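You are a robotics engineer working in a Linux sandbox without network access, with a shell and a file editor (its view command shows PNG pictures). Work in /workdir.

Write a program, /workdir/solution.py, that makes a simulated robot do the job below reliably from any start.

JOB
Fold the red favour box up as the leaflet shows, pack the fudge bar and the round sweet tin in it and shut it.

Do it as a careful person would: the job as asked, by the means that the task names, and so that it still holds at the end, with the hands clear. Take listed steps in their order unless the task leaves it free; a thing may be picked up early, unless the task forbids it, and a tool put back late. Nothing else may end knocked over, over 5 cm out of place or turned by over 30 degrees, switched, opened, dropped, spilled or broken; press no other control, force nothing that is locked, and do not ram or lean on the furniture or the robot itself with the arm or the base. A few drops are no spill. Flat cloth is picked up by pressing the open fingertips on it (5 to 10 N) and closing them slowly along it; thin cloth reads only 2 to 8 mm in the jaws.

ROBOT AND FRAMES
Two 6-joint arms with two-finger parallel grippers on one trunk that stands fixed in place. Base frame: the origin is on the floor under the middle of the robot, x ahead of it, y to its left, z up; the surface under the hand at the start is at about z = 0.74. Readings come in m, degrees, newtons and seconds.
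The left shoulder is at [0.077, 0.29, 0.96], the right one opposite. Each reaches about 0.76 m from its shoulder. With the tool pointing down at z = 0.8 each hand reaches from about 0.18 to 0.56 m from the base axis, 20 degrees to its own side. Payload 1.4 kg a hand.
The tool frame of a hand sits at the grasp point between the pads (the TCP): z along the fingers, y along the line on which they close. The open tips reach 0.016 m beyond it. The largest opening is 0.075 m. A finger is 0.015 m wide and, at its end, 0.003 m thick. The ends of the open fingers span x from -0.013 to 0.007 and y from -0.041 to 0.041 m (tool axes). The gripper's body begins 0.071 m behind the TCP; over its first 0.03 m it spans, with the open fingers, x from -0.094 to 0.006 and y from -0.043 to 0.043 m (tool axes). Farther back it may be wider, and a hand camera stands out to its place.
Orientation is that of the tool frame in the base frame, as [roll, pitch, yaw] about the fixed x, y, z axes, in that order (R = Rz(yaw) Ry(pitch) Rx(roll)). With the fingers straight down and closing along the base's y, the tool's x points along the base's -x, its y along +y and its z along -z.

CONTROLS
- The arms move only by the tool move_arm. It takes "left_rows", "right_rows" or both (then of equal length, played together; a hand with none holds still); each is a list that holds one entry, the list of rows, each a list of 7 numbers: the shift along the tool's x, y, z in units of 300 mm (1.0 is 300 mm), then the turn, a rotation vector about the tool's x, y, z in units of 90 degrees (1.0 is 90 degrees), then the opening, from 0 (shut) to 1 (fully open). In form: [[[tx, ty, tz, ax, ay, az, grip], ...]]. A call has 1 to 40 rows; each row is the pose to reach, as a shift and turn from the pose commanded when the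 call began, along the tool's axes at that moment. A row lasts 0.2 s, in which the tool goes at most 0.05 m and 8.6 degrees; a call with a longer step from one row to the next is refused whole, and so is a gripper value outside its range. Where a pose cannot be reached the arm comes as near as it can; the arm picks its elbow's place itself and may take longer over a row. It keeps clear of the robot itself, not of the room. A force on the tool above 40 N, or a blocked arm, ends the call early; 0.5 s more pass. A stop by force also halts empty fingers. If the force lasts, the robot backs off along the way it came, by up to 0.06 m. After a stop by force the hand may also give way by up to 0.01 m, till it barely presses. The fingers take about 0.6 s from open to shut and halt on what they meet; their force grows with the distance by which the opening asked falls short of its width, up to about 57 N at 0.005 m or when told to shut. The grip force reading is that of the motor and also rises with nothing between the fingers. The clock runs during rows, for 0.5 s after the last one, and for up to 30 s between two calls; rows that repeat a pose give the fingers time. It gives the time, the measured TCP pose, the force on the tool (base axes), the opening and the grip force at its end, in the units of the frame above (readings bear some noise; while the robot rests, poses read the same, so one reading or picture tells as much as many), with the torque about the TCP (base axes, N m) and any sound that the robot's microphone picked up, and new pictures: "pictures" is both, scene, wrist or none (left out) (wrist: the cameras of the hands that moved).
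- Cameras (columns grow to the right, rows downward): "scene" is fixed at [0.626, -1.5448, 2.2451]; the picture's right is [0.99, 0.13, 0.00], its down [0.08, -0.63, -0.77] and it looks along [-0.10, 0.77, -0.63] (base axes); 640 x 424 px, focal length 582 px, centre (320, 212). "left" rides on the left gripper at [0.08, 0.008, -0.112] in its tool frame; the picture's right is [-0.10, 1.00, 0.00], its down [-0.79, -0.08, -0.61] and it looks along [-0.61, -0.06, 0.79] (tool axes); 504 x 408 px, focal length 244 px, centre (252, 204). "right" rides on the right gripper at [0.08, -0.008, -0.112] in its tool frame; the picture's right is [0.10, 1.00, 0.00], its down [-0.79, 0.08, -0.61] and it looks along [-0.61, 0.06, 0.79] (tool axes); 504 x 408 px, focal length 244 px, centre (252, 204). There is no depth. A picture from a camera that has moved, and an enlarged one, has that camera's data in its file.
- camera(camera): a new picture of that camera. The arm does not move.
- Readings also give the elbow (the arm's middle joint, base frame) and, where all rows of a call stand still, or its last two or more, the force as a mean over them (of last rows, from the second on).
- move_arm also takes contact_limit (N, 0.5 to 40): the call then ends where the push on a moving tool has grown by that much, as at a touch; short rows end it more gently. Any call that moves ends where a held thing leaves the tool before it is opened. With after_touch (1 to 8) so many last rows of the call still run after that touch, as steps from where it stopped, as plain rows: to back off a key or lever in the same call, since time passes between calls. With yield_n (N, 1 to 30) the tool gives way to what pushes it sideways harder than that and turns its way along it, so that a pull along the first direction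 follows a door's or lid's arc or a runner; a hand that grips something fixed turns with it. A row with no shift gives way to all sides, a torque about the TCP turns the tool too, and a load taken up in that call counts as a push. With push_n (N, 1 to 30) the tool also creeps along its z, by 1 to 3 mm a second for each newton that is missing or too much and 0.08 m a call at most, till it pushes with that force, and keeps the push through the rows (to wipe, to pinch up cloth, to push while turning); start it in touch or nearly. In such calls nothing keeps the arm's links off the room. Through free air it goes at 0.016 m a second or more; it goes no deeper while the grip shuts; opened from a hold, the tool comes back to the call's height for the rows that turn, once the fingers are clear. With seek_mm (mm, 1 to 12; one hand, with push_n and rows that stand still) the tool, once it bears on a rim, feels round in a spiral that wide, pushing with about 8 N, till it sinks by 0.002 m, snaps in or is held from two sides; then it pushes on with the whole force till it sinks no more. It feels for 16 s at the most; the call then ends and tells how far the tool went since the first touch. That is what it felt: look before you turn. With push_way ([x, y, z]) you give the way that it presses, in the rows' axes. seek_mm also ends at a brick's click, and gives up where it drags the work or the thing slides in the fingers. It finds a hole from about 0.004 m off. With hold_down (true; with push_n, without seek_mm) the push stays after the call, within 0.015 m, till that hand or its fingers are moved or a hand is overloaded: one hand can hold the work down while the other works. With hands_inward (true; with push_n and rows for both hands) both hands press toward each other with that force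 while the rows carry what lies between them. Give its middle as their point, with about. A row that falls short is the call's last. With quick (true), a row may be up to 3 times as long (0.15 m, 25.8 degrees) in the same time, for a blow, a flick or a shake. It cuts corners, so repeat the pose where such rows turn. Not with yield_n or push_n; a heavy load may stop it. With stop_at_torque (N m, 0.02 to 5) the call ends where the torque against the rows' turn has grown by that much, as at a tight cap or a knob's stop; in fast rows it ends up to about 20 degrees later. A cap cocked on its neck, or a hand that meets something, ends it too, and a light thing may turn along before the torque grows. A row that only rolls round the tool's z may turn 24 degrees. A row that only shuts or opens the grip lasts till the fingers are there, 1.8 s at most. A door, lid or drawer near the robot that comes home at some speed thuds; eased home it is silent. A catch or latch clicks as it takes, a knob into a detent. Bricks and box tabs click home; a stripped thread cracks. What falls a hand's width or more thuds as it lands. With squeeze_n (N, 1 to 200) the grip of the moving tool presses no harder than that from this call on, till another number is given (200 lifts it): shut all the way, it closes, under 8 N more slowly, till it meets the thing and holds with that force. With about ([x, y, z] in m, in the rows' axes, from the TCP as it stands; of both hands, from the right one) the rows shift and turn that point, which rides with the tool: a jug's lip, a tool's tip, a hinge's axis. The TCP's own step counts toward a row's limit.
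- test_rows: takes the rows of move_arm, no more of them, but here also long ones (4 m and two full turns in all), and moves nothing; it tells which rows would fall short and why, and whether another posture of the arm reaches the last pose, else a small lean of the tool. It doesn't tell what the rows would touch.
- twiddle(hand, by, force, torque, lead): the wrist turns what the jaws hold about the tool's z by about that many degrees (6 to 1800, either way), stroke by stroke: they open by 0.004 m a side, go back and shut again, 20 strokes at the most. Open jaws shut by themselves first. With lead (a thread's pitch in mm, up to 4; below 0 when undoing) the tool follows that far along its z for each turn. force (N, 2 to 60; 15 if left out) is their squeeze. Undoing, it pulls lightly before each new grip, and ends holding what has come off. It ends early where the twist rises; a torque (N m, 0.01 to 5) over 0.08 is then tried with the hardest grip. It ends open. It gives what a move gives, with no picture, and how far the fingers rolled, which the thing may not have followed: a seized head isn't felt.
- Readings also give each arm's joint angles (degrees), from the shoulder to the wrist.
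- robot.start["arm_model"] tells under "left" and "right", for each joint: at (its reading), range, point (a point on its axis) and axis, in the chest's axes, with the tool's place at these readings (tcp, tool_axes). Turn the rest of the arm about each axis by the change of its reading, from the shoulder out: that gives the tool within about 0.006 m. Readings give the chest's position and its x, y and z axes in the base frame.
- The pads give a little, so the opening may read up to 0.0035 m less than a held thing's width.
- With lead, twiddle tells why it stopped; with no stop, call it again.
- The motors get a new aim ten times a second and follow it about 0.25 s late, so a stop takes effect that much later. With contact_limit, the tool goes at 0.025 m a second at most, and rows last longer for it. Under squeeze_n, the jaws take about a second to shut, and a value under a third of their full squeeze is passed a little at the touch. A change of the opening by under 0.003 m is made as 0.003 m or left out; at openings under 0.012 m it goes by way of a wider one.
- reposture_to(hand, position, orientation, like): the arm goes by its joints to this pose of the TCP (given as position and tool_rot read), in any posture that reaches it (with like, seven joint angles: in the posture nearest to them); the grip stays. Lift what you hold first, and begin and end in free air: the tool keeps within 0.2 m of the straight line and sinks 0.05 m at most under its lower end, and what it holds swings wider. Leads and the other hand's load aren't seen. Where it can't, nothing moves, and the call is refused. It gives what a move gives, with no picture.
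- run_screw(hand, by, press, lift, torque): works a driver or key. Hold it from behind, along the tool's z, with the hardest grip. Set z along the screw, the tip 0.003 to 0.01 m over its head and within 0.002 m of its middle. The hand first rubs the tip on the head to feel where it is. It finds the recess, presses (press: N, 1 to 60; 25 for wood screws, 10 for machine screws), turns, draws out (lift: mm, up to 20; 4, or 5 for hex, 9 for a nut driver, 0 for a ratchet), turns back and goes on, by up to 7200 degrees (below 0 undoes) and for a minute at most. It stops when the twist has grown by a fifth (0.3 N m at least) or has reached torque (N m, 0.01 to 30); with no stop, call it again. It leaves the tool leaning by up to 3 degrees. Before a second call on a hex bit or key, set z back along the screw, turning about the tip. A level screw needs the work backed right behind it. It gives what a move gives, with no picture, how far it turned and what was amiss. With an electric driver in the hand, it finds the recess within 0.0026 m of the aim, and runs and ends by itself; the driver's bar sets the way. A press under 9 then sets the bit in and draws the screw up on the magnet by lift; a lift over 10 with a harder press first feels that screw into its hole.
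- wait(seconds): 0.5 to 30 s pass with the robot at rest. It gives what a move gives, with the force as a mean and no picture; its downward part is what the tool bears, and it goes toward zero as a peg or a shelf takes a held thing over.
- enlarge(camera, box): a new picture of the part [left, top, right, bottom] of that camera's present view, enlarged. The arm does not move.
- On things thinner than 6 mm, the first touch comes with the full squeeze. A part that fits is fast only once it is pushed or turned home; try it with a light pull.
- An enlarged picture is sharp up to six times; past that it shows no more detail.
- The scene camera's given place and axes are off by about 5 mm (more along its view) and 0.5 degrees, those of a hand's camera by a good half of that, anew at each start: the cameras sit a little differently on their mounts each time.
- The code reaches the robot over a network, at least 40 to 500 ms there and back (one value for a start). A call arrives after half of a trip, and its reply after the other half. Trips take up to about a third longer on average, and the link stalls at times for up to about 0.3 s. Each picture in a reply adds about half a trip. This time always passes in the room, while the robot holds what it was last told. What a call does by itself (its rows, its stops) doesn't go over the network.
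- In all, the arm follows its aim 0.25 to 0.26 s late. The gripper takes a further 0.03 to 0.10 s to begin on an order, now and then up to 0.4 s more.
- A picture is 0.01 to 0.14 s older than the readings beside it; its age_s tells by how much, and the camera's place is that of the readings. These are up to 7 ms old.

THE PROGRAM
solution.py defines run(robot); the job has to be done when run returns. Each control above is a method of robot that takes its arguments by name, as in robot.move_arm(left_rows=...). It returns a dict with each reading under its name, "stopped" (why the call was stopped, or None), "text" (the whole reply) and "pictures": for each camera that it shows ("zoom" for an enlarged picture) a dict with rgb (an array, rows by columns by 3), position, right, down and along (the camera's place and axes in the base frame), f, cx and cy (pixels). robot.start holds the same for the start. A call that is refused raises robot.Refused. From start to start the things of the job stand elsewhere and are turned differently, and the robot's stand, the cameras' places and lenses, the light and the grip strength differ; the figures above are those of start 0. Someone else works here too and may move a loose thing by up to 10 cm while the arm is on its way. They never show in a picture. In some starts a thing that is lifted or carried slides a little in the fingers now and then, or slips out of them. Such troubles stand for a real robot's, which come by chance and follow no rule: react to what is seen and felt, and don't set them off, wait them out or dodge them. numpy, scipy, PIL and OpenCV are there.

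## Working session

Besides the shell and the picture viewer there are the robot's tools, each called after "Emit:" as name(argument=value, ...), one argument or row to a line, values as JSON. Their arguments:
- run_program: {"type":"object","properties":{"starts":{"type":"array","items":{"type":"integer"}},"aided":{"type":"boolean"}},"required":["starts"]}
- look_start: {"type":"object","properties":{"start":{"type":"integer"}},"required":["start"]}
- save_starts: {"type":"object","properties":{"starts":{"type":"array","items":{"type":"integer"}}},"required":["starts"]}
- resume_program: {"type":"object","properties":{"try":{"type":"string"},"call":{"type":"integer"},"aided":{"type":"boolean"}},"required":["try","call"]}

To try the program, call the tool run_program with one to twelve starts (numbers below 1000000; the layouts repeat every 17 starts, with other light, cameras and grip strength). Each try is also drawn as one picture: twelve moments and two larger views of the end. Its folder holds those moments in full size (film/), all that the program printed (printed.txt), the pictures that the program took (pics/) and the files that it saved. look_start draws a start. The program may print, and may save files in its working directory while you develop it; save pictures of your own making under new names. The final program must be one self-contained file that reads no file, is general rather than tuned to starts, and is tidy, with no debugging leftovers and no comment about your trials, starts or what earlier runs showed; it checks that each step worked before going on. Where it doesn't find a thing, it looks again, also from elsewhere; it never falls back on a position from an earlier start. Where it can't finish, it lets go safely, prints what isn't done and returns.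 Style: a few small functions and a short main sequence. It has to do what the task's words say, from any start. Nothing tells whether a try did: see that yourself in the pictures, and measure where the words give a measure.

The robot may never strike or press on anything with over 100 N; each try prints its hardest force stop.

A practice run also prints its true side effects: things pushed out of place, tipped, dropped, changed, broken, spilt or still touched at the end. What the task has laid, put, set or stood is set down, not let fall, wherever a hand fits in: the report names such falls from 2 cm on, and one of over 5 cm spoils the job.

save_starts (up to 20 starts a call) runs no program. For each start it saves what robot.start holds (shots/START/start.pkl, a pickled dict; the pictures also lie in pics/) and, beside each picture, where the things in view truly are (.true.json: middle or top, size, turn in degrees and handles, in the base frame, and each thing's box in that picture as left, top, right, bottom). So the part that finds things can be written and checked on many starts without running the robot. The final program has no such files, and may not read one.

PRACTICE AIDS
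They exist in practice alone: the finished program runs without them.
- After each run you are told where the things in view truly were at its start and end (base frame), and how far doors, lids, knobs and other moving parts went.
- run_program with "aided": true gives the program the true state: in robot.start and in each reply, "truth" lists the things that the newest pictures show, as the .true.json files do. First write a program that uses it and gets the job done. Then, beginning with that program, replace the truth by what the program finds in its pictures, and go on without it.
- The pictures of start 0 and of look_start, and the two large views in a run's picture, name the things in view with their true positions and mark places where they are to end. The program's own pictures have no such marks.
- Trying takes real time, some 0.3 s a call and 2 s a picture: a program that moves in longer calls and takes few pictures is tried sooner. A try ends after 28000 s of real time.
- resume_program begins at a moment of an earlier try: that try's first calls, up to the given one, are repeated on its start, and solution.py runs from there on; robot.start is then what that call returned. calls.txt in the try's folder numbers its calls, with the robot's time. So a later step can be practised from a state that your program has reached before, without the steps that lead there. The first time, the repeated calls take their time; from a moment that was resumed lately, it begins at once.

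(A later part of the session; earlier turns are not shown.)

```bash
cd /workdir/dev; cat harness.py; cat exp.py | head -60; cat brief
```

```text
# ================= dev harness
import builtins,pickle,base64,zlib,traceback,time,sys,copy
from PIL import Image
np.set_printoptions(precision=1,suppress=True,linewidth=200)
_log=open('log.txt','w');DEV=dict(n=0,T={},k=0);CHEAT=0;FILM=SPLIT=()
def print(*a): builtins.print(*a,file=_log,flush=True)
def LOCAL(rig): return type(rig.robot).__name__=='Sim'
def abbr(n): return ''.join(w[0] for w in n.split())
def I(v): return ' '.join(str(int(round(x))) for x in v)
def caller(skip=('approach','begin','<genexpr>','watch','_look','_plan','_move')):
    f=sys._getframe(2)
    while f.f_code.co_name in skip: f=f.f_back
    return f.f_code.co_name
_call=Rig.call
def _logged(rig,control,**kw):
    r=_call(rig,control,**kw);DEV['n']+=1
    for x in r.get('truth',[]): DEV['T'][x['name'].replace('red favour box ','')]=dict(x,n=DEV['n'])
    for l in r.get('text','').split('\n'):
        if l and not l.startswith(('clock','left_','right_','chest')) and not any(k in l for k in('joints allow','as was asked','its own','taken','so far')): print('!NOTE',DEV['n'],re.sub(r'; the commanded.*|\(the readings are.*|out of reach, approached as far as the arm can: row \d+|the force on the tool passed its limit','',l)[:150])
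    for a in rig.arms:
        if a.hand+'_rows' in kw and re.search("short by|leant on",r['text']):
            K=a.links(a.joints);b=hull(K,a.width);g=np.min([norm(b-b.clip(*k),axis=-1) for k in TRUNK],0)-BALL_RADIUS;f=cdist(b,np.linspace(K[0,:3,3]-.03*Z,K[2,:3,3],20)).min(1)-BALL_RADIUS+(BALL_LINK<3);h=a.gaps(K,a.width,None)[1,0]
            print('!NEAR',*[f'{n} {v.min()*1000:.0f} L{BALL_LINK[v.argmin()]}({I(BALL_CENTRE[v.argmin()]*1000)})@{I(b[v.argmin()]*1000)};' for n,v in(('trunk',g),('self',f),('any',h))])
    if r.get('stopped') and LOCAL(rig): print('!STOP',r['stopped'])
    return r
Rig.call=_logged
def tbox():
    b=DEV['T']['red favour box'];return pose(b['centre'],b['yaw']*Z)
def tang(c): return DEV['T'].get(c,{}).get('now',0)
def tstr(every=False):
    if 'red favour box' not in DEV['T']: return ''
    b=DEV['T']['red favour box'];old=DEV.setdefault('old',{});o=f"[{b['centre'][0]*1000:.0f} {b['centre'][1]*1000:.0f} {b['yaw']:.0f}"+(f" z{b['centre'][2]*1000-741.4:.0f} t{b.get('tilt')}]" if b.get('tilt') else ']')
    if not every and o==old.get('box'): o=''
    else: old['box']=o
    for c in CREASES:
        if abs(tang(c)-(0 if every else old.get(c,0)))>1.9 and not(every and 'r w' not in c[:0] and c[:4] in('left','righ') and 'wing' not in c and tang(c.split()[0]+' outer wall')>88): o+=f" {abbr(c)}:{tang(c):.0f}";old[c]=tang(c)
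    return o
def estr(rig): return '('+I(rig.tracker.state[[0,1,5]]*(1000,1000,1))+') '+' '.join(f"{abbr(c)}:{rig.angle(c):.0f}" for c in CREASES if c not in rig.known)
def show(arm,tag='',pt=TIP*Z):
    rig=arm.rig;B=inv(rig.box);t=''
    if LOCAL(rig): t=' '.join(f"{a}/{abbr(b) if b in PANELS else b}={f:.0f}" for (a,b),f in rig.robot.touch.items() if f>.5 and a[0]==arm.hand[0].upper() and not(b=='front wall' and f>45));rig.robot.touch.clear()
    print('.',DEV['n'],tag,arm.hand[0],I(apply(B@arm.tool,pt)*1000),'e',I((apply(B@arm.tool,pt)-apply(B@arm.goal,pt))*1000),'F',I(B[:3,:3]@rig.readings[arm.hand+'_ft_force']),f"w{arm.width*1000:.1f}/{rig.readings[arm.hand+'_grip_force'] if not LOCAL(rig) else 0:.0f}",tstr(),t)
def save(im,name=None):
    DEV['k']+=1;Image.fromarray(im).save(f"{name or 'z'}{DEV['k']}.png")
EYE=(.15,.55,.3)
def zoom(rig,at=(0,.03,.06),half=.2):
    if LOCAL(rig): save(rig.robot.view(apply(rig.box,np.add(at,EYE)),apply(rig.box,at),150*norm(EYE)/half))
_m=Arm.move
def _move(arm,*steps,**k):
    for part in [[s] for s in steps] if caller() in SPLIT else [steps]:
        try: _m(arm,*part,**k)
        finally:
            show(arm,caller()[-9:]+(' <'+I(-10*part[0].pose[:3,2]@arm.rig.box[:3,:3])+'|'+I(10*part[0].pose[:3,0]@arm.rig.box[:3,:3])+'>' if caller() in SPLIT else ''),part[-1].point)
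            if caller() in FILM: zoom(arm.rig)
Arm.move=_move
_p=Arm.plan
def _plan(arm,*steps,**k):
    S=_p(arm,*steps,**k);c=[arm.strain(s)[1][:,0] for s in S]
    if np.max(c)>15: print('?' if np.max(c)<100 else '!','plan',caller(),arm.hand[0],*[f'{i}:'+''.join(f'{n}{v:.0f}' for n,v in zip('jch',r) if v>15) for i,r in enumerate(c) if r.max()>15])
    return S
Arm.plan=_plan
def digest(rgb): return zlib.crc32(np.ascontiguousarray(rgb[::7,::7]).tobytes())
_V=View.__init__
def _view(v,camera,picture,arms):
    _V(v,camera,picture,arms);DEV.setdefault('views',[]).append((camera,{k:digest(x) if k=='rgb' else x for k,x in picture.items()},arms))
View.__init__=_view
def freeze(rig):
    return dict(dev=DEV,arms=[{k:v for k,v in a.__dict__.items() if k!='rig'} for a in rig.arms],tracker=rig.tracker.__dict__,room=dict(things=rig.room.things,lean=np.float16(rig.room.lean),to_edge=np.float16(rig.room.to_edge.clip(-.05,.1)),to_tall=np.float16(rig.room.to_tall.clip(-.1,.2))),
            rig={k:v for k,v in rig.__dict__.items() if k not in('robot','readings','left','right','arms','tracker','room')},readings={k:v for k,v in rig.readings.items() if k not in('pictures','truth','arm_model')})
_l=Rig.look;_f=Tracker.fit
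def _fit(t,*a):
    r=_f(t,*a);DEV['fit']=r[2],r[3];DEV['nf']=DEV.get('nf',0)+1;return r
Tracker.fit=_fit
def _look(rig,*a,**k):
    st=freeze(rig);st.pop('room');st=copy.deepcopy(st);t=rig.tracker;err=views=None
    try: views=_l(rig,*a,**k)
    except Failed as e: err=e
    st.update(views=DEV.pop('views'),T=DEV['T'],after=t.state,caller=caller());pickle.dump(st,open(f"look{DEV['n']:04d}.pkl",'wb'))
    q=f"{DEV['fit'][1].sum()/max(1,DEV['fit'][0].sum()):.2f}"+'*'*(DEV.pop('nf')-1)
    if 'red favour box' not in DEV['T']: print('!' if err else '+',DEV['n'],'look',caller(),q,estr(rig))
    else:
        true=np.r_[tbox()[:2,3],turn_of(tbox())[2]];d=t.state[[0,1,5]]-true
        if caller()=='look_round': DEV['off']=d*(1,1,0)
        d=(d-DEV['off'])*(1000,1000,1);bad=[c for c in CREASES if abs(rig.angle(c)-tang(c))>5 and DEV['T'].get(c,{}).get('n',0)>DEV['n']-3 and rig.known.get(c)!=90]
        wrong=err or bad or (abs(d)>(4,4,2)).any()
        print('!' if wrong else '+',DEV['n'],'look',caller(),q,'LOST'*bool(err),'d',I(d),*[f"{abbr(c)}:{rig.angle(c):.0f}/{tang(c):.0f}" for c in CREASES if c in bad or c in st['rig']['bent']])
        if CHEAT and wrong:
            views=views or [];t.__dict__.update(st['tracker']);t.state[[0,1,5]]=true+DEV['off'];rig.bent=set();err=None
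            for c in CREASES:
                if c not in rig.known: t.state[slot(c)]=tang(c)
    for a in rig.arms:
        if norm(a.preload)<.01 and not a.has_box and norm((a.reading()-a.command)[:3,3])>.009: print('!SYNC',a.hand,I((a.reading()-a.command)[:3,3]*1000))
    if err: raise err
    return views
Rig.look=_look
def mark(rig,name):
    pickle.dump(freeze(rig),open(f'mark_{name}.pkl','wb'));print('MARK',name,DEV['n'],f"t={rig.readings['clock']:.0f}",tstr(True) or estr(rig))
    if LOCAL(rig): pickle.dump(rig.robot,open(f'sim_{name}.pkl','wb'))
def restore(robot,st):
    rig=Rig.__new__(Rig);rig.__dict__.update(st['rig']);rig.robot=robot;rig.readings=st['readings'];DEV.update(st['dev']);DEV['k']=0
    rig.tracker=Tracker.__new__(Tracker);rig.tracker.__dict__.update(st['tracker']);rig.room=Room();rig.room.__dict__.update(st.get('room',{}))
    rig.left,rig.right=rig.arms=Arm.__new__(Arm),Arm.__new__(Arm)
    for a,d in zip(rig.arms,st['arms']): a.__dict__.update(d);a.rig=rig
    return rig
def run(robot):
    if RESUME:
        marks=pickle.loads(zlib.decompress(base64.b64decode(RESUME)))
        rig=restore(robot,min(marks,key=lambda m:sum(norm(np.subtract(m['readings'][k],robot.start[k])) for k in('left_position','right_position'))))
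    else:
        rig=Rig(robot)
        for x in robot.start.get('truth',[]): DEV['T'][x['name'].replace('red favour box ','')]=x
    try: stages(rig)
    except Exception: print('!',(lambda t:t.strip().split(chr(10))[-1] if "Failed:" in t else t[-700:])(traceback.format_exc(-3)));show(rig.left);show(rig.right);zoom(rig)
_follow=Arm.follow
def _checked(arm,rows,**o):
    q=np.array([r[0] for r in rows]);m=np.minimum(q-LOWEST,HIGHEST-q).min(0)
    if m.min()<0: print('!LIMIT',arm.hand,m)
    return _follow(arm,rows,**o)
Arm.follow=_checked
_sight=Rig.sight;_survey=Room.survey
def _sighted(rig,name,centre,reach):
    x=lambda:DEV['T'].get({'sweet tin':'round sweet tin'}.get(name,name))
    if LOCAL(rig):
        rig.call('wait',seconds=.5)
        if x(): rig.room.things[name]=pose(np.add(x()['centre'],SIZES[name]*Z/2)+DEV['off'],x()['yaw']*Z*(name=='fudge bar'))
        return
    o='MISSED'
    try:
        _sight(rig,name,centre,reach);T=rig.room.things[name];o=I(T[:3,3]*1000)
        if x(): o='d '+I((T[:3,3]-SIZES[name]*Z/2-x()['centre']-DEV['off'])*1000)+f" {(turn_of(T)[2]-x()['yaw']+90)%180-90:.0f}"*(name=='fudge bar')
    finally:
        print('!' if o=='MISSED' else '+',DEV['n'],'sight',name[:5],f"{DEV['score']:.2f}",o)
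        pickle.dump(dict(freeze(rig),views=DEV.pop('views'),T=DEV['T'],after=rig.tracker.state,args=(name,centre,reach)),open(f"sight{DEV['n']:04d}.pkl",'wb'))
Rig.sight=_sighted
_best=best_outline
def best_outline(*a):
    r=_best(*a);DEV['score']=r[0]
    return r
def _surveyed(room,panels):
    if not LOCAL(sys._getframe(1).f_locals['rig']): return _survey(room,panels)
    room.__dict__.update(pickle.load(open('/workdir/dev/rooms.pkl','rb'))[START%17])
Room.survey=_surveyed
def where(rig,panel,*at):
    return I(1000*apply(inv(rig.box)@panel_poses(rig.robot.body('floor'),[tang(c) for c in CREASES])[panel],mm(*at,0)))
def ranges(arm,*steps):
    C=np.array([arm.strain(s)[1] for s in steps]);ok=C[:,0]<IMPOSSIBLE
    print('M ok',*[f'{o.sum()}' for o in ok],'all',*[f"{I(-10*steps[1].pose[i,:3,2]@arm.rig.box[:3,:3])}|{I(10*steps[1].pose[i,:3,0]@arm.rig.box[:3,:3])}:{I(C[:,:,i].max(0))};" for i in np.flatnonzero(ok.sum(0)>=ok.sum(0).max())[::2]])
_sib=seen_in_box
def seen_in_box(arm,name):
    x=DEV['T'].get({'sweet tin':'round sweet tin'}.get(name,name))
    if LOCAL(arm.rig): return (abs(apply(inv(arm.rig.box),np.array(x['centre']))[:2])<(.07,.04)).all()
    r=_sib(arm,name);T=inv(arm.rig.box)@arm.rig.room.things[name];DEV.pop('views');print('+' if r else '!',DEV['n'],'inbox',name[:5],r,I(T[:3,3]*1000),I(turn_of(T)[2:]));return r
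def stages(rig):
    L,R=rig.arms
    S=dict(sur=(survey,rig),front=(fold_front_wall,rig),back=(fold_back_wall,rig),ears=(fold_all_ears,rig),sr=(fold_side,R),sl=(fold_side,L),wl=(fold_wing,L),wr=(fold_wing,R),tuck=(fold_tuck,rig),get=(bring_to_hand,R,'fudge bar'),toD=(carry,R,SHUT_ZONE),p1=(pack,R),p2=(pack,R),shut=(shut_lid,rig),end=(clear_hands,rig))
    K=list(S)
    for name in (K[K.index(TODO[0].split('-')[0]):K.index(TODO[0].split('-')[1])+1] if '-' in TODO[0] else TODO):
        step=S.get(name) or (globals()['st_'+name],rig)
        attempt(rig,*step) if RETRY and name not in ONCE else step[0](*step[1:])
        mark(rig,name)
RETRY=0;ONCE=()
def st_lock(rig):
    clear_hands(rig);s=rig.robot
    for h in FOOT: s.d.eq_active[s.m.equality(h).id]=1
    s.set_angles({'wall':90,'ear':90})
    for a in rig.arms: rig.known|=flap(a,90,90,90)|{"front wall": 90, "back wall": 90}
    rig.look()
def st_w88(rig):
    rig.robot.set_angles({'wing':86});rig.expect({'left lid wing':88,'right lid wing':88});rig.look()

def st_roll(rig):
    rig.look();roll_flap(rig.right);rig.lock([*flap(rig.right, 90, 90, 90), "front wall", "back wall"]);flatten_top(rig.right)

def st_prop(rig):
    rig.look();prop_walls(rig);roll_flap(rig.right);rig.lock([*flap(rig.right, 90, 90, 90), "front wall", "back wall"]);flatten_top(rig.right)
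def st_prop2(rig):
    rig.look();prop_walls(rig);a=rig.left;G=a.goal
    for fy in (3,6,9,12):
        if tang('back wall')>90.7:
            a.move(Step(G,JAWS,rig.box[:3,:3]@(0,fy,-30),mm(-30,0,-11)));rig.view('scene');print('M',fy,tang('front wall'),tang('back wall'))
    roll_flap(rig.right)
def st_prop3(rig):
    global stroke_down
    def stroke_down(*a): raise RuntimeError
    rig.look();prop_walls(rig);roll_flap(rig.right)
#!/bin/bash
# brief RUN : one compact line per start
for d in /workdir/runs/$1*; do echo -n "== ${d##*_}: "; grep -E "^(MARK|Trying|!NOTE.*(N|blocked|thud)|! <|! .*LOST|Traceback|.*Error)" $d/log.txt | grep -v -E "heard: click|left the tool" | sed -E 's/^MARK (\w+) ([0-9]+).*/\1\2/; s/Trying again: (the )?(.*)\./[\2]/; s/!NOTE //; s/stopped in row//; s/<run_path>.Failed/FAILED/; s/ hand//; s/ +/ /g' | cut -c1-60 | uniq -c | sed -E 's/^ +1 //; s/^ +([0-9]+) /\1x/' | tr '\n' ' '; echo; done
```

```bash
cd /workdir/dev; python3 go.py real 0 sur-end set="RETRY=1;ONCE=()"; wc /workdir/solution.py; df -h /workdir | tail -1
```

```text
  2173  12769 108595 /workdir/solution.py
/dev/vda        252G   11G   71G  14% /
```

Emit:
run_program(
  starts=[51,52,53,54,55,56,57,58,59,60,61,62],
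)

```text
start 51: the program ran to its end; ended at 959 s after 571 calls; force stops 0; side effects: none; picture: runs/082_start51/film.png
truly, at the start (base frame, m): red favour box middle [0.265, 0.124, 0.741], turned -60.0 degrees; fudge bar middle [0.551, -0.088, 0.758], turned -94.0 degrees; red favour box inside top [0.269, 0.126, 0.743], turned -60.0 degrees; round sweet tin middle [0.655, -0.102, 0.759], turned -98.0 degrees; red favour box back wall middle [0.351, 0.174, 0.741], turned to -0.0 degrees (shut 90.0, open 0.0); red favour box lid middle [0.435, 0.223, 0.741], turned to 0.0 degrees (shut 90.0, open 0.0); red favour box left lid wing middle [0.375, 0.328, 0.741], turned to 0.0 degrees (shut 90.0, open 0.0); red favour box left back ear middle [0.282, 0.29, 0.741], turned to 0.0 degrees (shut 90.0, open 0.0); red favour box tuck flap middle [0.516, 0.27, 0.741], turned to -0.0 degrees (shut 90.0, open 0.0); red favour box right lid wing middle [0.497, 0.119, 0.741], turned to 0.0 degrees (shut 90.0, open 0.0); red favour box right back ear middle [0.418, 0.057, 0.741], turned to 0.0 degrees (shut 90.0, open 0.0); red favour box left outer wall middle [0.194, 0.246, 0.741], turned to 0.0 degrees (shut 90.0, open 0.0); red favour box left wall top middle [0.176, 0.277, 0.741], turned to 0.0 degrees (shut 90.0, open 0.0); red favour box right outer wall middle [0.336, 0.002, 0.741], turned to 0.0 degrees (shut 90.0, open 0.0); red favour box left inner wall middle [0.158, 0.307, 0.741], turned to 0.0 degrees (shut 90.0, open 0.0); red favour box front wall middle [0.18, 0.074, 0.741], turned to 0.0 degrees (shut 90.0, open 0.0)
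truly, at the end (base frame, m): red favour box left wall top middle [0.307, 0.207, 0.806], turned to 93.0 degrees (shut 90.0, open 0.0); red favour box left lid wing middle [0.311, 0.201, 0.78], turned to 89.1 degrees (shut 90.0, open 0.0); red favour box left outer wall middle [0.304, 0.209, 0.774], turned to 89.6 degrees (shut 90.0, open 0.0); red favour box left inner wall middle [0.309, 0.204, 0.774], turned to 86.4 degrees (shut 90.0, open 0.0); red favour box lid middle [0.374, 0.126, 0.804], turned to 90.9 degrees (shut 90.0, open 0.0); red favour box back wall middle [0.425, 0.168, 0.774], turned to 91.2 degrees (shut 90.0, open 0.0); red favour box right wall top middle [0.442, 0.045, 0.806], turned to 92.2 degrees (shut 90.0, open 0.0); red favour box tuck flap middle [0.325, 0.085, 0.773], turned to 88.8 degrees (shut 90.0, open 0.0); red favour box front wall middle [0.323, 0.083, 0.774], turned to 89.2 degrees (shut 90.0, open 0.0); red favour box right lid wing middle [0.436, 0.051, 0.78], turned to 89.1 degrees (shut 90.0, open 0.0); red favour box right outer wall middle [0.444, 0.043, 0.774], turned to 89.6 degrees (shut 90.0, open 0.0); red favour box right inner wall middle [0.439, 0.048, 0.774], turned to 87.1 degrees (shut 90.0, open 0.0); leaflet middle [0.625, 0.459, 0.873], turned -49.0 degrees; sweets parts board middle [0.6, -0.095, 0.744], turned -98.0 degrees
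truly, parts that move: red favour box back wall turns from 90 (shut) to 0 (open) degrees: -0 at the start, -0 to 121.5 on the way, 91.2 at the end; red favour box lid turns from 90 (shut) to 0 (open) degrees: 0 at the start, -1.6 to 90.9 on the way, 90.9 at the end; red favour box left lid wing turns from 90 (shut) to 0 (open) degrees: 0 at the start, -1.4 to 89.1 on the way, 89.1 at the end; red favour box left back ear turns from 90 (shut) to 0 (open) degrees: 0 at the start, 0 to 89.7 on the way, 89.6 at the end; red favour box tuck flap turns from 90 (shut) to 0 (open) degrees: -0 at the start, -0 to 102.2 on the way, 88.8 at the end; red favour box right lid wing turns from 90 (shut) to 0 (open) degrees: 0 at the start, 0 to 89.1 on the way, 89.1 at the end; red favour box right back ear turns from 90 (shut) to 0 (open) degrees: 0 at the start, 0 to 113.2 on the way, 89.6 at the end; red favour box left outer wall turns from 90 (shut) to 0 (open) degrees: 0 at the start, 0 to 90.1 on the way, 89.6 at the end

start 52: the program ran to its end; ended at 1222 s after 578 calls; force stops 0; side effects: none; picture: runs/082_start52/film.png
truly, at the start (base frame, m): red favour box middle [0.318, 0.222, 0.741], turned -29.0 degrees; fudge bar middle [0.715, -0.003, 0.758], turned 43.0 degrees; red favour box inside top [0.32, 0.226, 0.743], turned -29.0 degrees; round sweet tin middle [0.649, 0.078, 0.759], turned 39.0 degrees; red favour box left outer wall middle [0.195, 0.292, 0.741], turned to 0.0 degrees (shut 90.0, open 0.0); red favour box left back ear middle [0.249, 0.374, 0.741], turned to 0.0 degrees (shut 90.0, open 0.0); red favour box back wall middle [0.367, 0.309, 0.741], turned to -0.0 degrees (shut 90.0, open 0.0); red favour box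 left wall top middle [0.164, 0.309, 0.741], turned to 0.0 degrees (shut 90.0, open 0.0); red favour box left inner wall middle [0.133, 0.326, 0.741], turned to 0.0 degrees (shut 90.0, open 0.0); red favour box left front ear middle [0.153, 0.203, 0.741], turned to -0.0 degrees (shut 90.0, open 0.0); red favour box front wall middle [0.27, 0.136, 0.741], turned to 0.0 degrees (shut 90.0, open 0.0); red favour box left lid wing middle [0.309, 0.454, 0.741], turned to 0.0 degrees (shut 90.0, open 0.0); red favour box lid middle [0.415, 0.394, 0.741], turned to -0.0 degrees (shut 90.0, open 0.0); red favour box right outer wall middle [0.441, 0.153, 0.741], turned to 0.0 degrees (shut 90.0, open 0.0); red favour box right back ear middle [0.484, 0.242, 0.741], turned to 0.0 degrees (shut 90.0, open 0.0); red favour box right front ear middle [0.388, 0.071, 0.741], turned to -0.0 degrees (shut 90.0, open 0.0)
truly, at the end (base frame, m): red favour box middle [0.354, 0.197, 0.741], turned -88.0 degrees; fudge bar middle [0.728, -0.024, 0.758], turned 44.0 degrees; red favour box inside top [0.358, 0.197, 0.743], turned -88.0 degrees; round sweet tin middle [0.662, 0.056, 0.759], turned 40.0 degrees; sweets parts board middle [0.697, 0.013, 0.744], turned 40.0 degrees; red favour box left lid wing middle [0.393, 0.298, 0.872], turned to 82.9 degrees (shut 90.0, open 0.0); red favour box left wall top middle [0.351, 0.302, 0.806], turned to 93.3 degrees (shut 90.0, open 0.0); red favour box tuck flap middle [0.396, 0.198, 0.955], turned to 49.7 degrees (shut 90.0, open 0.0); red favour box left outer wall middle [0.351, 0.305, 0.774], turned to 89.6 degrees (shut 90.0, open 0.0); red favour box left inner wall middle [0.351, 0.298, 0.774], turned to 86.1 degrees (shut 90.0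, open 0.0); red favour box lid middle [0.42, 0.199, 0.871], turned to 1.6 degrees (shut 90.0, open 0.0); red favour box front wall middle [0.287, 0.195, 0.774], turned to 89.2 degrees (shut 90.0, open 0.0); red favour box back wall middle [0.421, 0.199, 0.774], turned to 89.4 degrees (shut 90.0, open 0.0); red favour box right lid wing middle [0.399, 0.099, 0.872], turned to 85.3 degrees (shut 90.0, open 0.0); red favour box right wall top middle [0.357, 0.092, 0.807], turned to 86.4 degrees (shut 90.0, open 0.0); red favour box right outer wall middle [0.358, 0.088, 0.774], turned to 89.6 degrees (shut 90.0, open 0.0)
truly, parts that move: red favour box left outer wall turns from 90 (shut) to 0 (open) degrees: 0 at the start, -0.2 to 90 on the way, 89.6 at the end; red favour box left back ear turns from 90 (shut) to 0 (open) degrees: 0 at the start, -0.1 to 89.6 on the way, 89.6 at the end; red favour box back wall turns from 90 (shut) to 0 (open) degrees: -0 at the start, -0.1 to 119 on the way, 89.4 at the end; red favour box left wall top turns from 90 (shut) to 0 (open) degrees: 0 at the start, -0.1 to 98.2 on the way, 93.3 at the end; red favour box left inner wall turns from 90 (shut) to 0 (open) degrees: 0 at the start, -0.1 to 110.5 on the way, 86.1 at the end; red favour box left front ear turns from 90 (shut) to 0 (open) degrees: -0 at the start, -1.5 to 89.6 on the way, 89.6 at the end; red favour box front wall turns from 90 (shut) to 0 (open) degrees: 0 at the start, 0 to 135.5 on the way, 89.2 at the end; red favour box left lid wing turns from 90 (shut) to 0 (open) degrees: 0 at the start, -1.4 to 84 on the way, 82.9 at the end

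start 53: the program ran to its end; ended at 1162 s after 550 calls; force stops 0; side effects: none; picture: runs/082_start53/film.png
truly, at the start (base frame, m): red favour box middle [0.269, 0.249, 0.741], turned -28.0 degrees; fudge bar middle [0.633, 0.028, 0.758], turned 137.0 degrees; red favour box inside top [0.271, 0.252, 0.743], turned -28.0 degrees; round sweet tin middle [0.556, -0.043, 0.759], turned 133.0 degrees; red favour box back wall middle [0.316, 0.336, 0.741], turned to -0.0 degrees (shut 90.0, open 0.0); red favour box right back ear middle [0.434, 0.27, 0.741], turned to 0.0 degrees (shut 90.0, open 0.0); red favour box right outer wall middle [0.393, 0.181, 0.741], turned to 0.0 degrees (shut 90.0, open 0.0); red favour box right lid wing middle [0.47, 0.365, 0.741], turned to 0.0 degrees (shut 90.0, open 0.0); red favour box lid middle [0.362, 0.421, 0.741], turned to 0.0 degrees (shut 90.0, open 0.0); red favour box right wall top middle [0.424, 0.164, 0.741], turned to 0.0 degrees (shut 90.0, open 0.0); red favour box right inner wall middle [0.455, 0.148, 0.741], turned to 0.0 degrees (shut 90.0, open 0.0); red favour box front wall middle [0.222, 0.162, 0.741], turned to 0.0 degrees (shut 90.0, open 0.0); red favour box right front ear middle [0.341, 0.098, 0.741], turned to -0.0 degrees (shut 90.0, open 0.0); red favour box left back ear middle [0.197, 0.399, 0.741], turned to 0.0 degrees (shut 90.0, open 0.0); red favour box left outer wall middle [0.145, 0.316, 0.741], turned to 0.0 degrees (shut 90.0, open 0.0); red favour box left lid wing middle [0.256, 0.48, 0.741], turned to 0.0 degrees (shut 90.0, open 0.0)
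truly, at the end (base frame, m): red favour box middle [0.372, 0.122, 0.741], turned -48.0 degrees; fudge bar middle [0.665, 0.024, 0.758], turned 131.0 degrees; round sweet tin middle [0.349, 0.147, 0.753], turned 164.0 degrees; red favour box right lid wing middle [0.472, 0.077, 0.873], turned to 81.8 degrees (shut 90.0, open 0.0); red favour box right wall top middle [0.442, 0.044, 0.806], turned to 92.1 degrees (shut 90.0, open 0.0); sweets parts board middle [0.598, -0.008, 0.744], turned 132.0 degrees; red favour box left lid wing middle [0.337, 0.225, 0.873], turned to 83.5 degrees (shut 90.0, open 0.0); red favour box right outer wall middle [0.445, 0.041, 0.774], turned to 89.6 degrees (shut 90.0, open 0.0); red favour box right inner wall middle [0.44, 0.047, 0.774], turned to 87.3 degrees (shut 90.0, open 0.0); red favour box tuck flap middle [0.408, 0.155, 0.957], turned to 44.7 degrees (shut 90.0, open 0.0); red favour box left wall top middle [0.301, 0.2, 0.806], turned to 93.7 degrees (shut 90.0, open 0.0); red favour box lid middle [0.422, 0.168, 0.871], turned to -0.6 degrees (shut 90.0, open 0.0); red favour box left back ear middle [0.328, 0.224, 0.773], turned to 89.6 degrees (shut 90.0, open 0.0); red favour box left outer wall middle [0.299, 0.202, 0.774], turned to 89.6 degrees (shut 90.0, open 0.0); red favour box left inner wall middle [0.304, 0.197, 0.774], turned to 85.7 degrees (shut 90.0, open 0.0); red favour box back wall middle [0.421, 0.167, 0.774], turned to 89.5 degrees (shut 90.0, open 0.0)
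truly, parts that move: red favour box back wall turns from 90 (shut) to 0 (open) degrees: -0 at the start, -0.1 to 122.1 on the way, 89.5 at the end; red favour box right back ear turns from 90 (shut) to 0 (open) degrees: 0 at the start, 0 to 170.3 on the way, 89.6 at the end; red favour box right outer wall turns from 90 (shut) to 0 (open) degrees: 0 at the start, -0.1 to 90.4 on the way, 89.6 at the end; red favour box right lid wing turns from 90 (shut) to 0 (open) degrees: 0 at the start, 0 to 84.6 on the way, 81.8 at the end; red favour box lid turns from 90 (shut) to 0 (open) degrees: 0 at the start, -1.4 to 7.7 on the way, -0.6 at the end; red favour box right wall top turns from 90 (shut) to 0 (open) degrees: 0 at the start, -0.1 to 98.1 on the way, 92.1 at the end; red favour box right inner wall turns from 90 (shut) to 0 (open) degrees: 0 at the start, 0 to 111.1 on the way, 87.3 at the end; red favour box front wall turns from 90 (shut) to 0 (open) degrees: 0 at the start, 0 to 137 on the way, 90.2 at the end

start 54: the program ran to its end; ended at 1004 s after 576 calls; force stops 0; side effects: favour flap is still touched; picture: runs/082_start54/film.png
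truly, at the start (base frame, m): red favour box middle [0.285, -0.061, 0.741], turned -72.0 degrees; fudge bar middle [0.325, -0.537, 0.758], turned -53.0 degrees; red favour box inside top [0.289, -0.059, 0.743], turned -72.0 degrees; round sweet tin middle [0.414, -0.48, 0.759], turned -57.0 degrees; sweets parts board middle [0.367, -0.51, 0.744], turned -57.0 degrees; red favour box left inner wall middle [0.22, 0.141, 0.741], turned to 0.0 degrees (shut 90.0, open 0.0); red favour box left back ear middle [0.336, 0.098, 0.741], turned to 0.0 degrees (shut 90.0, open 0.0); red favour box left wall top middle [0.231, 0.108, 0.741], turned to 0.0 degrees (shut 90.0, open 0.0); red favour box left lid wing middle [0.436, 0.116, 0.741], turned to 0.0 degrees (shut 90.0, open 0.0); red favour box left outer wall middle [0.242, 0.074, 0.741], turned to 0.0 degrees (shut 90.0, open 0.0); red favour box left front ear middle [0.151, 0.038, 0.741], turned to -0.0 degrees (shut 90.0, open 0.0); red favour box right inner wall middle [0.35, -0.262, 0.741], turned to 0.0 degrees (shut 90.0, open 0.0); red favour box lid middle [0.472, 0.0, 0.741], turned to 0.0 degrees (shut 90.0, open 0.0)
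truly, at the end (base frame, m): red favour box middle [0.378, 0.143, 0.742], turned -52.0 degrees; fudge bar middle [0.356, 0.172, 0.752], turned 38.0 degrees; red favour box inside top [0.381, 0.145, 0.743], turned -52.0 degrees; round sweet tin middle [0.399, 0.109, 0.753], turned -20.0 degrees; red favour box tuck flap middle [0.404, 0.163, 0.955], turned to 42.7 degrees (shut 90.0, open 0.0); red favour box lid middle [0.426, 0.18, 0.871], turned to 5.1 degrees (shut 90.0, open 0.0); red favour box right lid wing middle [0.468, 0.086, 0.87], turned to 82.0 degrees (shut 90.0, open 0.0); red favour box left lid wing middle [0.344, 0.248, 0.87], turned to 72.8 degrees (shut 90.0, open 0.0); red favour box right wall top middle [0.442, 0.06, 0.806], turned to 92.2 degrees (shut 90.0, open 0.0); red favour box left wall top middle [0.314, 0.226, 0.806], turned to 94.9 degrees (shut 90.0, open 0.0); red favour box front wall middle [0.326, 0.102, 0.774], turned to 90.2 degrees (shut 90.0, open 0.0); red favour box back wall middle [0.431, 0.184, 0.774], turned to 90.1 degrees (shut 90.0, open 0.0); red favour box right inner wall middle [0.44, 0.063, 0.774], turned to 87.1 degrees (shut 90.0, open 0.0); red favour box right outer wall middle [0.444, 0.057, 0.774], turned to 89.6 degrees (shut 90.0, open 0.0); red favour box left inner wall middle [0.316, 0.223, 0.774], turned to 85.1 degrees (shut 90.0, open 0.0); red favour box right front ear middle [0.414, 0.038, 0.773], turned to 89.6 degrees (shut 90.0, open 0.0)
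truly, parts that move: red favour box left inner wall turns from 90 (shut) to 0 (open) degrees: 0 at the start, 0 to 110.3 on the way, 85.1 at the end; red favour box left back ear turns from 90 (shut) to 0 (open) degrees: 0 at the start, 0 to 110.4 on the way, 89.6 at the end; red favour box left wall top turns from 90 (shut) to 0 (open) degrees: 0 at the start, 0 to 98.3 on the way, 94.9 at the end; red favour box left lid wing turns from 90 (shut) to 0 (open) degrees: 0 at the start, -1.4 to 80.7 on the way, 72.8 at the end; red favour box left outer wall turns from 90 (shut) to 0 (open) degrees: 0 at the start, 0 to 90.4 on the way, 89.6 at the end; red favour box left front ear turns from 90 (shut) to 0 (open) degrees: -0 at the start, -1.2 to 90 on the way, 89.6 at the end; red favour box right inner wall turns from 90 (shut) to 0 (open) degrees: 0 at the start, 0 to 110.6 on the way, 87.1 at the end; red favour box lid turns from 90 (shut) to 0 (open) degrees: 0 at the start, -1.8 to 11 on the way, 5.1 at the end

start 55: the program ran to its end; ended at 952 s after 543 calls; force stops 0; side effects: none; picture: runs/082_start55/film.png
truly, at the start (base frame, m): red favour box middle [0.262, 0.148, 0.741], turned -34.0 degrees; fudge bar middle [0.612, -0.091, 0.758], turned -109.0 degrees; red favour box inside top [0.265, 0.151, 0.743], turned -34.0 degrees; round sweet tin middle [0.708, -0.132, 0.759], turned -113.0 degrees; red favour box back wall middle [0.318, 0.23, 0.741], turned to -0.0 degrees (shut 90.0, open 0.0); red favour box right back ear middle [0.429, 0.153, 0.741], turned to 0.0 degrees (shut 90.0, open 0.0); red favour box right outer wall middle [0.379, 0.069, 0.741], turned to 0.0 degrees (shut 90.0, open 0.0); red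 favour box right wall top middle [0.409, 0.048, 0.741], turned to 0.0 degrees (shut 90.0, open 0.0); red favour box right lid wing middle [0.474, 0.243, 0.741], turned to 0.0 degrees (shut 90.0, open 0.0); red favour box lid middle [0.373, 0.31, 0.741], turned to -0.0 degrees (shut 90.0, open 0.0); red favour box right inner wall middle [0.438, 0.029, 0.741], turned to 0.0 degrees (shut 90.0, open 0.0); red favour box front wall middle [0.207, 0.066, 0.741], turned to 0.0 degrees (shut 90.0, open 0.0); red favour box right front ear middle [0.319, -0.009, 0.741], turned to -0.0 degrees (shut 90.0, open 0.0); red favour box left back ear middle [0.206, 0.305, 0.741], turned to 0.0 degrees (shut 90.0, open 0.0); water jug middle [0.531, -0.7, 0.865], turned 135.0 degrees; red favour box left outer wall middle [0.146, 0.227, 0.741], turned to 0.0 degrees (shut 90.0, open 0.0)
truly, at the end (base frame, m): red favour box left wall top middle [0.323, 0.213, 0.806], turned to 93.2 degrees (shut 90.0, open 0.0); red favour box left outer wall middle [0.321, 0.216, 0.774], turned to 89.6 degrees (shut 90.0, open 0.0); red favour box left lid wing middle [0.328, 0.207, 0.78], turned to 89.1 degrees (shut 90.0, open 0.0); red favour box left inner wall middle [0.326, 0.21, 0.774], turned to 86.1 degrees (shut 90.0, open 0.0); red favour box lid middle [0.392, 0.133, 0.804], turned to 90.9 degrees (shut 90.0, open 0.0); red favour box back wall middle [0.442, 0.175, 0.774], turned to 91.2 degrees (shut 90.0, open 0.0); red favour box right wall top middle [0.459, 0.052, 0.806], turned to 92.3 degrees (shut 90.0, open 0.0); red favour box front wall middle [0.34, 0.09, 0.774], turned to 89.2 degrees (shut 90.0, open 0.0); red favour box tuck flap middle [0.343, 0.091, 0.773],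 turned to 88.8 degrees (shut 90.0, open 0.0); red favour box right lid wing middle [0.454, 0.058, 0.78], turned to 89.1 degrees (shut 90.0, open 0.0); red favour box right outer wall middle [0.461, 0.05, 0.774], turned to 89.6 degrees (shut 90.0, open 0.0); red favour box right inner wall middle [0.457, 0.055, 0.774], turned to 87.1 degrees (shut 90.0, open 0.0); sweets parts board middle [0.658, -0.111, 0.744], turned -113.0 degrees
truly, parts that move: red favour box back wall turns from 90 (shut) to 0 (open) degrees: -0 at the start, -0 to 122.1 on the way, 91.2 at the end; red favour box right back ear turns from 90 (shut) to 0 (open) degrees: 0 at the start, 0 to 90 on the way, 89.6 at the end; red favour box right outer wall turns from 90 (shut) to 0 (open) degrees: 0 at the start, -0.1 to 90.4 on the way, 89.6 at the end; red favour box right wall top turns from 90 (shut) to 0 (open) degrees: 0 at the start, -0.1 to 98.1 on the way, 92.3 at the end; red favour box right lid wing turns from 90 (shut) to 0 (open) degrees: 0 at the start, -1.6 to 89.1 on the way, 89.1 at the end; red favour box lid turns from 90 (shut) to 0 (open) degrees: -0 at the start, -2.1 to 90.9 on the way, 90.9 at the end; red favour box right inner wall turns from 90 (shut) to 0 (open) degrees: 0 at the start, -0.1 to 108.3 on the way, 87.1 at the end; red favour box front wall turns from 90 (shut) to 0 (open) degrees: 0 at the start, 0 to 136.6 on the way, 89.2 at the end

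start 56: the program ran to its end; ended at 919 s after 570 calls; force stops 0; side effects: none; picture: runs/082_start56/film.png
truly, at the start (base frame, m): red favour box middle [0.261, 0.248, 0.741], turned -32.0 degrees; fudge bar middle [0.459, -0.063, 0.758], turned -174.0 degrees; red favour box inside top [0.263, 0.252, 0.743], turned -32.0 degrees; round sweet tin middle [0.463, -0.168, 0.759], turned -178.0 degrees; red favour box right outer wall middle [0.381, 0.174, 0.741], turned to 0.0 degrees (shut 90.0, open 0.0); red favour box back wall middle [0.313, 0.333, 0.741], turned to -0.0 degrees (shut 90.0, open 0.0); red favour box right back ear middle [0.427, 0.26, 0.741], turned to 0.0 degrees (shut 90.0, open 0.0); red favour box right wall top middle [0.411, 0.155, 0.741], turned to 0.0 degrees (shut 90.0, open 0.0); red favour box front wall middle [0.209, 0.164, 0.741], turned to 0.0 degrees (shut 90.0, open 0.0); red favour box right front ear middle [0.324, 0.094, 0.741], turned to -0.0 degrees (shut 90.0, open 0.0); red favour box right inner wall middle [0.441, 0.136, 0.741], turned to 0.0 degrees (shut 90.0, open 0.0); red favour box lid middle [0.364, 0.415, 0.741], turned to 0.0 degrees (shut 90.0, open 0.0); red favour box right lid wing middle [0.468, 0.352, 0.741], turned to 0.0 degrees (shut 90.0, open 0.0); red favour box left outer wall middle [0.141, 0.323, 0.741], turned to 0.0 degrees (shut 90.0, open 0.0); red favour box left back ear middle [0.198, 0.402, 0.741], turned to 0.0 degrees (shut 90.0, open 0.0); red favour box left front ear middle [0.095, 0.236, 0.741], turned to -0.0 degrees (shut 90.0, open 0.0)
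truly, at the end (base frame, m): red favour box middle [0.405, 0.139, 0.741], turned -50.0 degrees; red favour box left wall top middle [0.338, 0.219, 0.806], turned to 93.2 degrees (shut 90.0, open 0.0); red favour box left outer wall middle [0.335, 0.222, 0.774], turned to 89.6 degrees (shut 90.0, open 0.0); red favour box left lid wing middle [0.342, 0.213, 0.78], turned to 89.1 degrees (shut 90.0, open 0.0); red favour box left inner wall middle [0.34, 0.216, 0.774], turned to 86.1 degrees (shut 90.0, open 0.0); sweets parts board middle [0.462, -0.113, 0.744], turned -178.0 degrees; red favour box lid middle [0.405, 0.139, 0.804], turned to 90.9 degrees (shut 90.0, open 0.0); red favour box back wall middle [0.456, 0.181, 0.774], turned to 91.2 degrees (shut 90.0, open 0.0); red favour box right wall top middle [0.472, 0.058, 0.806], turned to 92.8 degrees (shut 90.0, open 0.0); red favour box front wall middle [0.354, 0.096, 0.774], turned to 89.2 degrees (shut 90.0, open 0.0); red favour box tuck flap middle [0.356, 0.098, 0.773], turned to 88.8 degrees (shut 90.0, open 0.0); red favour box right lid wing middle [0.467, 0.064, 0.78], turned to 89.1 degrees (shut 90.0, open 0.0); red favour box right outer wall middle [0.475, 0.055, 0.774], turned to 89.6 degrees (shut 90.0, open 0.0); red favour box right inner wall middle [0.47, 0.061, 0.774], turned to 86.5 degrees (shut 90.0, open 0.0); leaflet middle [0.551, 0.617, 0.873], turned -42.0 degrees
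truly, parts that move: red favour box right outer wall turns from 90 (shut) to 0 (open) degrees: 0 at the start, -0.1 to 90.4 on the way, 89.6 at the end; red favour box back wall turns from 90 (shut) to 0 (open) degrees: -0 at the start, -0.1 to 122.4 on the way, 91.2 at the end; red favour box right back ear turns from 90 (shut) to 0 (open) degrees: 0 at the start, 0 to 146.3 on the way, 89.6 at the end; red favour box right wall top turns from 90 (shut) to 0 (open) degrees: 0 at the start, -0.2 to 97.8 on the way, 92.8 at the end; red favour box front wall turns from 90 (shut) to 0 (open) degrees: 0 at the start, 0 to 136 on the way, 89.2 at the end; red favour box right front ear turns from 90 (shut) to 0 (open) degrees: -0 at the start, -2.1 to 90.1 on the way, 89.6 at the end; red favour box right inner wall turns from 90 (shut) to 0 (open) degrees: 0 at the start, 0 to 109 on the way, 86.5 at the end; red favour box lid turns from 90 (shut) to 0 (open) degrees: 0 at the start, -1.5 to 90.9 on the way, 90.9 at the end

start 57: the program ran to its end; ended at 936 s after 532 calls; force stops 0; side effects: none; picture: runs/082_start57/film.png
truly, at the start (base frame, m): red favour box middle [0.387, 0.187, 0.741], turned -58.0 degrees; fudge bar middle [0.384, -0.223, 0.758], turned -86.0 degrees; red favour box inside top [0.39, 0.189, 0.743], turned -58.0 degrees; round sweet tin middle [0.489, -0.223, 0.759], turned -90.0 degrees; red favour box front wall middle [0.304, 0.134, 0.741], turned to 0.0 degrees (shut 90.0, open 0.0); red favour box right front ear middle [0.377, 0.021, 0.741], turned to -0.0 degrees (shut 90.0, open 0.0); red favour box back wall middle [0.471, 0.24, 0.741], turned to -0.0 degrees (shut 90.0, open 0.0); red favour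 box right outer wall middle [0.463, 0.068, 0.741], turned to 0.0 degrees (shut 90.0, open 0.0); red favour box left outer wall middle [0.311, 0.306, 0.741], turned to 0.0 degrees (shut 90.0, open 0.0); red favour box left front ear middle [0.232, 0.249, 0.741], turned to -0.0 degrees (shut 90.0, open 0.0); red favour box right wall top middle [0.482, 0.038, 0.741], turned to 0.0 degrees (shut 90.0, open 0.0); sweets parts board middle [0.434, -0.223, 0.744], turned -90.0 degrees; red favour box right back ear middle [0.542, 0.126, 0.741], turned to 0.0 degrees (shut 90.0, open 0.0); red favour box left wall top middle [0.292, 0.336, 0.741], turned to 0.0 degrees (shut 90.0, open 0.0); red favour box left back ear middle [0.397, 0.353, 0.741], turned to 0.0 degrees (shut 90.0, open 0.0); red favour box right inner wall middle [0.501, 0.008, 0.741], turned to 0.0 degrees (shut 90.0, open 0.0)
truly, at the end (base frame, m): red favour box left wall top middle [0.336, 0.21, 0.806], turned to 93.0 degrees (shut 90.0, open 0.0); red favour box left outer wall middle [0.334, 0.212, 0.774], turned to 89.6 degrees (shut 90.0, open 0.0); red favour box left lid wing middle [0.341, 0.204, 0.78], turned to 89.1 degrees (shut 90.0, open 0.0); red favour box left inner wall middle [0.338, 0.207, 0.774], turned to 86.4 degrees (shut 90.0, open 0.0); sweets parts board middle [0.434, -0.223, 0.744], turned -90.0 degrees; red favour box lid middle [0.404, 0.13, 0.804], turned to 90.9 degrees (shut 90.0, open 0.0); red favour box back wall middle [0.454, 0.172, 0.774], turned to 91.2 degrees (shut 90.0, open 0.0); red favour box right wall top middle [0.471, 0.049, 0.806], turned to 92.1 degrees (shut 90.0, open 0.0); red favour box tuck flap middle [0.355, 0.088, 0.773], turned to 88.8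 degrees (shut 90.0, open 0.0); red favour box front wall middle [0.352, 0.086, 0.774], turned to 89.2 degrees (shut 90.0, open 0.0); red favour box right lid wing middle [0.466, 0.055, 0.78], turned to 89.1 degrees (shut 90.0, open 0.0); red favour box right outer wall middle [0.473, 0.046, 0.774], turned to 89.6 degrees (shut 90.0, open 0.0); red favour box right inner wall middle [0.469, 0.052, 0.774], turned to 87.3 degrees (shut 90.0, open 0.0)
truly, parts that move: red favour box front wall turns from 90 (shut) to 0 (open) degrees: 0 at the start, 0 to 135.7 on the way, 89.2 at the end; red favour box right front ear turns from 90 (shut) to 0 (open) degrees: -0 at the start, -1.8 to 90 on the way, 89.6 at the end; red favour box back wall turns from 90 (shut) to 0 (open) degrees: -0 at the start, -0.1 to 122.6 on the way, 91.2 at the end; red favour box right outer wall turns from 90 (shut) to 0 (open) degrees: 0 at the start, -0.1 to 90.4 on the way, 89.6 at the end; red favour box left outer wall turns from 90 (shut) to 0 (open) degrees: 0 at the start, 0 to 90.3 on the way, 89.6 at the end; red favour box left front ear turns from 90 (shut) to 0 (open) degrees: -0 at the start, -1.8 to 89.8 on the way, 89.6 at the end; red favour box right wall top turns from 90 (shut) to 0 (open) degrees: 0 at the start, 0 to 98.2 on the way, 92.1 at the end; red favour box right back ear turns from 90 (shut) to 0 (open) degrees: 0 at the start, 0 to 90.1 on the way, 89.6 at the end

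start 58: the program ran to its end; ended at 930 s after 521 calls; force stops 0; side effects: none; picture: runs/082_start58/film.png
truly, at the start (base frame, m): red favour box middle [0.28, 0.199, 0.741], turned -78.0 degrees; fudge bar middle [0.629, -0.101, 0.758], turned 38.0 degrees; red favour box inside top [0.284, 0.2, 0.743], turned -78.0 degrees; round sweet tin middle [0.571, -0.013, 0.759], turned 34.0 degrees; red favour box back wall middle [0.377, 0.22, 0.741], turned to -0.0 degrees (shut 90.0, open 0.0); red favour box left outer wall middle [0.25, 0.337, 0.741], turned to 0.0 degrees (shut 90.0, open 0.0); red favour box left back ear middle [0.347, 0.352, 0.741], turned to 0.0 degrees (shut 90.0, open 0.0); red favour box front wall middle [0.183, 0.178, 0.741], turned to 0.0 degrees (shut 90.0, open 0.0); red favour box left wall top middle [0.242, 0.372, 0.741], turned to 0.0 degrees (shut 90.0, open 0.0); red favour box lid middle [0.472, 0.241, 0.741], turned to 0.0 degrees (shut 90.0, open 0.0); red favour box left front ear middle [0.156, 0.31, 0.741], turned to -0.0 degrees (shut 90.0, open 0.0); red favour box left lid wing middle [0.447, 0.36, 0.741], turned to 0.0 degrees (shut 90.0, open 0.0); red favour box right back ear middle [0.404, 0.088, 0.741], turned to 0.0 degrees (shut 90.0, open 0.0); red favour box left inner wall middle [0.235, 0.407, 0.741], turned to 0.0 degrees (shut 90.0, open 0.0); red favour box right outer wall middle [0.31, 0.061, 0.741], turned to 0.0 degrees (shut 90.0, open 0.0); red favour box right wall top middle [0.317, 0.026, 0.741], turned to 0.0 degrees (shut 90.0, open 0.0)
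truly, at the end (base frame, m): red favour box left wall top middle [0.31, 0.211, 0.806], turned to 93.3 degrees (shut 90.0, open 0.0); red favour box left lid wing middle [0.315, 0.205, 0.78], turned to 89.1 degrees (shut 90.0, open 0.0); red favour box left outer wall middle [0.308, 0.214, 0.774], turned to 89.6 degrees (shut 90.0, open 0.0); red favour box left inner wall middle [0.312, 0.208, 0.774], turned to 86.1 degrees (shut 90.0, open 0.0); red favour box lid middle [0.379, 0.132, 0.804], turned to 90.9 degrees (shut 90.0, open 0.0); red favour box back wall middle [0.428, 0.174, 0.774], turned to 91.2 degrees (shut 90.0, open 0.0); red favour box right wall top middle [0.447, 0.052, 0.806], turned to 92.3 degrees (shut 90.0, open 0.0); red favour box front wall middle [0.328, 0.088, 0.774], turned to 89.2 degrees (shut 90.0, open 0.0); red favour box tuck flap middle [0.33, 0.09, 0.773], turned to 88.8 degrees (shut 90.0, open 0.0); red favour box right lid wing middle [0.442, 0.058, 0.78], turned to 89.1 degrees (shut 90.0, open 0.0); red favour box right outer wall middle [0.449, 0.049, 0.774], turned to 89.6 degrees (shut 90.0, open 0.0); red favour box right inner wall middle [0.444, 0.055, 0.774], turned to 87.1 degrees (shut 90.0, open 0.0); leaflet middle [0.595, 0.549, 0.873], turned -47.0 degrees; sweets parts board middle [0.601, -0.059, 0.744], turned 34.0 degrees
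truly, parts that move: red favour box back wall turns from 90 (shut) to 0 (open) degrees: -0 at the start, -0.1 to 121 on the way, 91.2 at the end; red favour box left outer wall turns from 90 (shut) to 0 (open) degrees: 0 at the start, 0 to 90.3 on the way, 89.6 at the end; red favour box left back ear turns from 90 (shut) to 0 (open) degrees: 0 at the start, 0 to 89.9 on the way, 89.6 at the end; red favour box front wall turns from 90 (shut) to 0 (open) degrees: 0 at the start, 0 to 137.7 on the way, 89.2 at the end; red favour box left wall top turns from 90 (shut) to 0 (open) degrees: 0 at the start, 0 to 94.9 on the way, 93.3 at the end; red favour box lid turns from 90 (shut) to 0 (open) degrees: 0 at the start, -1.5 to 90.9 on the way, 90.9 at the end; red favour box left front ear turns from 90 (shut) to 0 (open) degrees: -0 at the start, -4.3 to 89.8 on the way, 89.6 at the end; red favour box left lid wing turns from 90 (shut) to 0 (open) degrees: 0 at the start, -1.5 to 89.1 on the way, 89.1 at the end

start 59: the program ran to its end; ended at 864 s after 515 calls; force stops 0; side effects: none; picture: runs/082_start59/film.png
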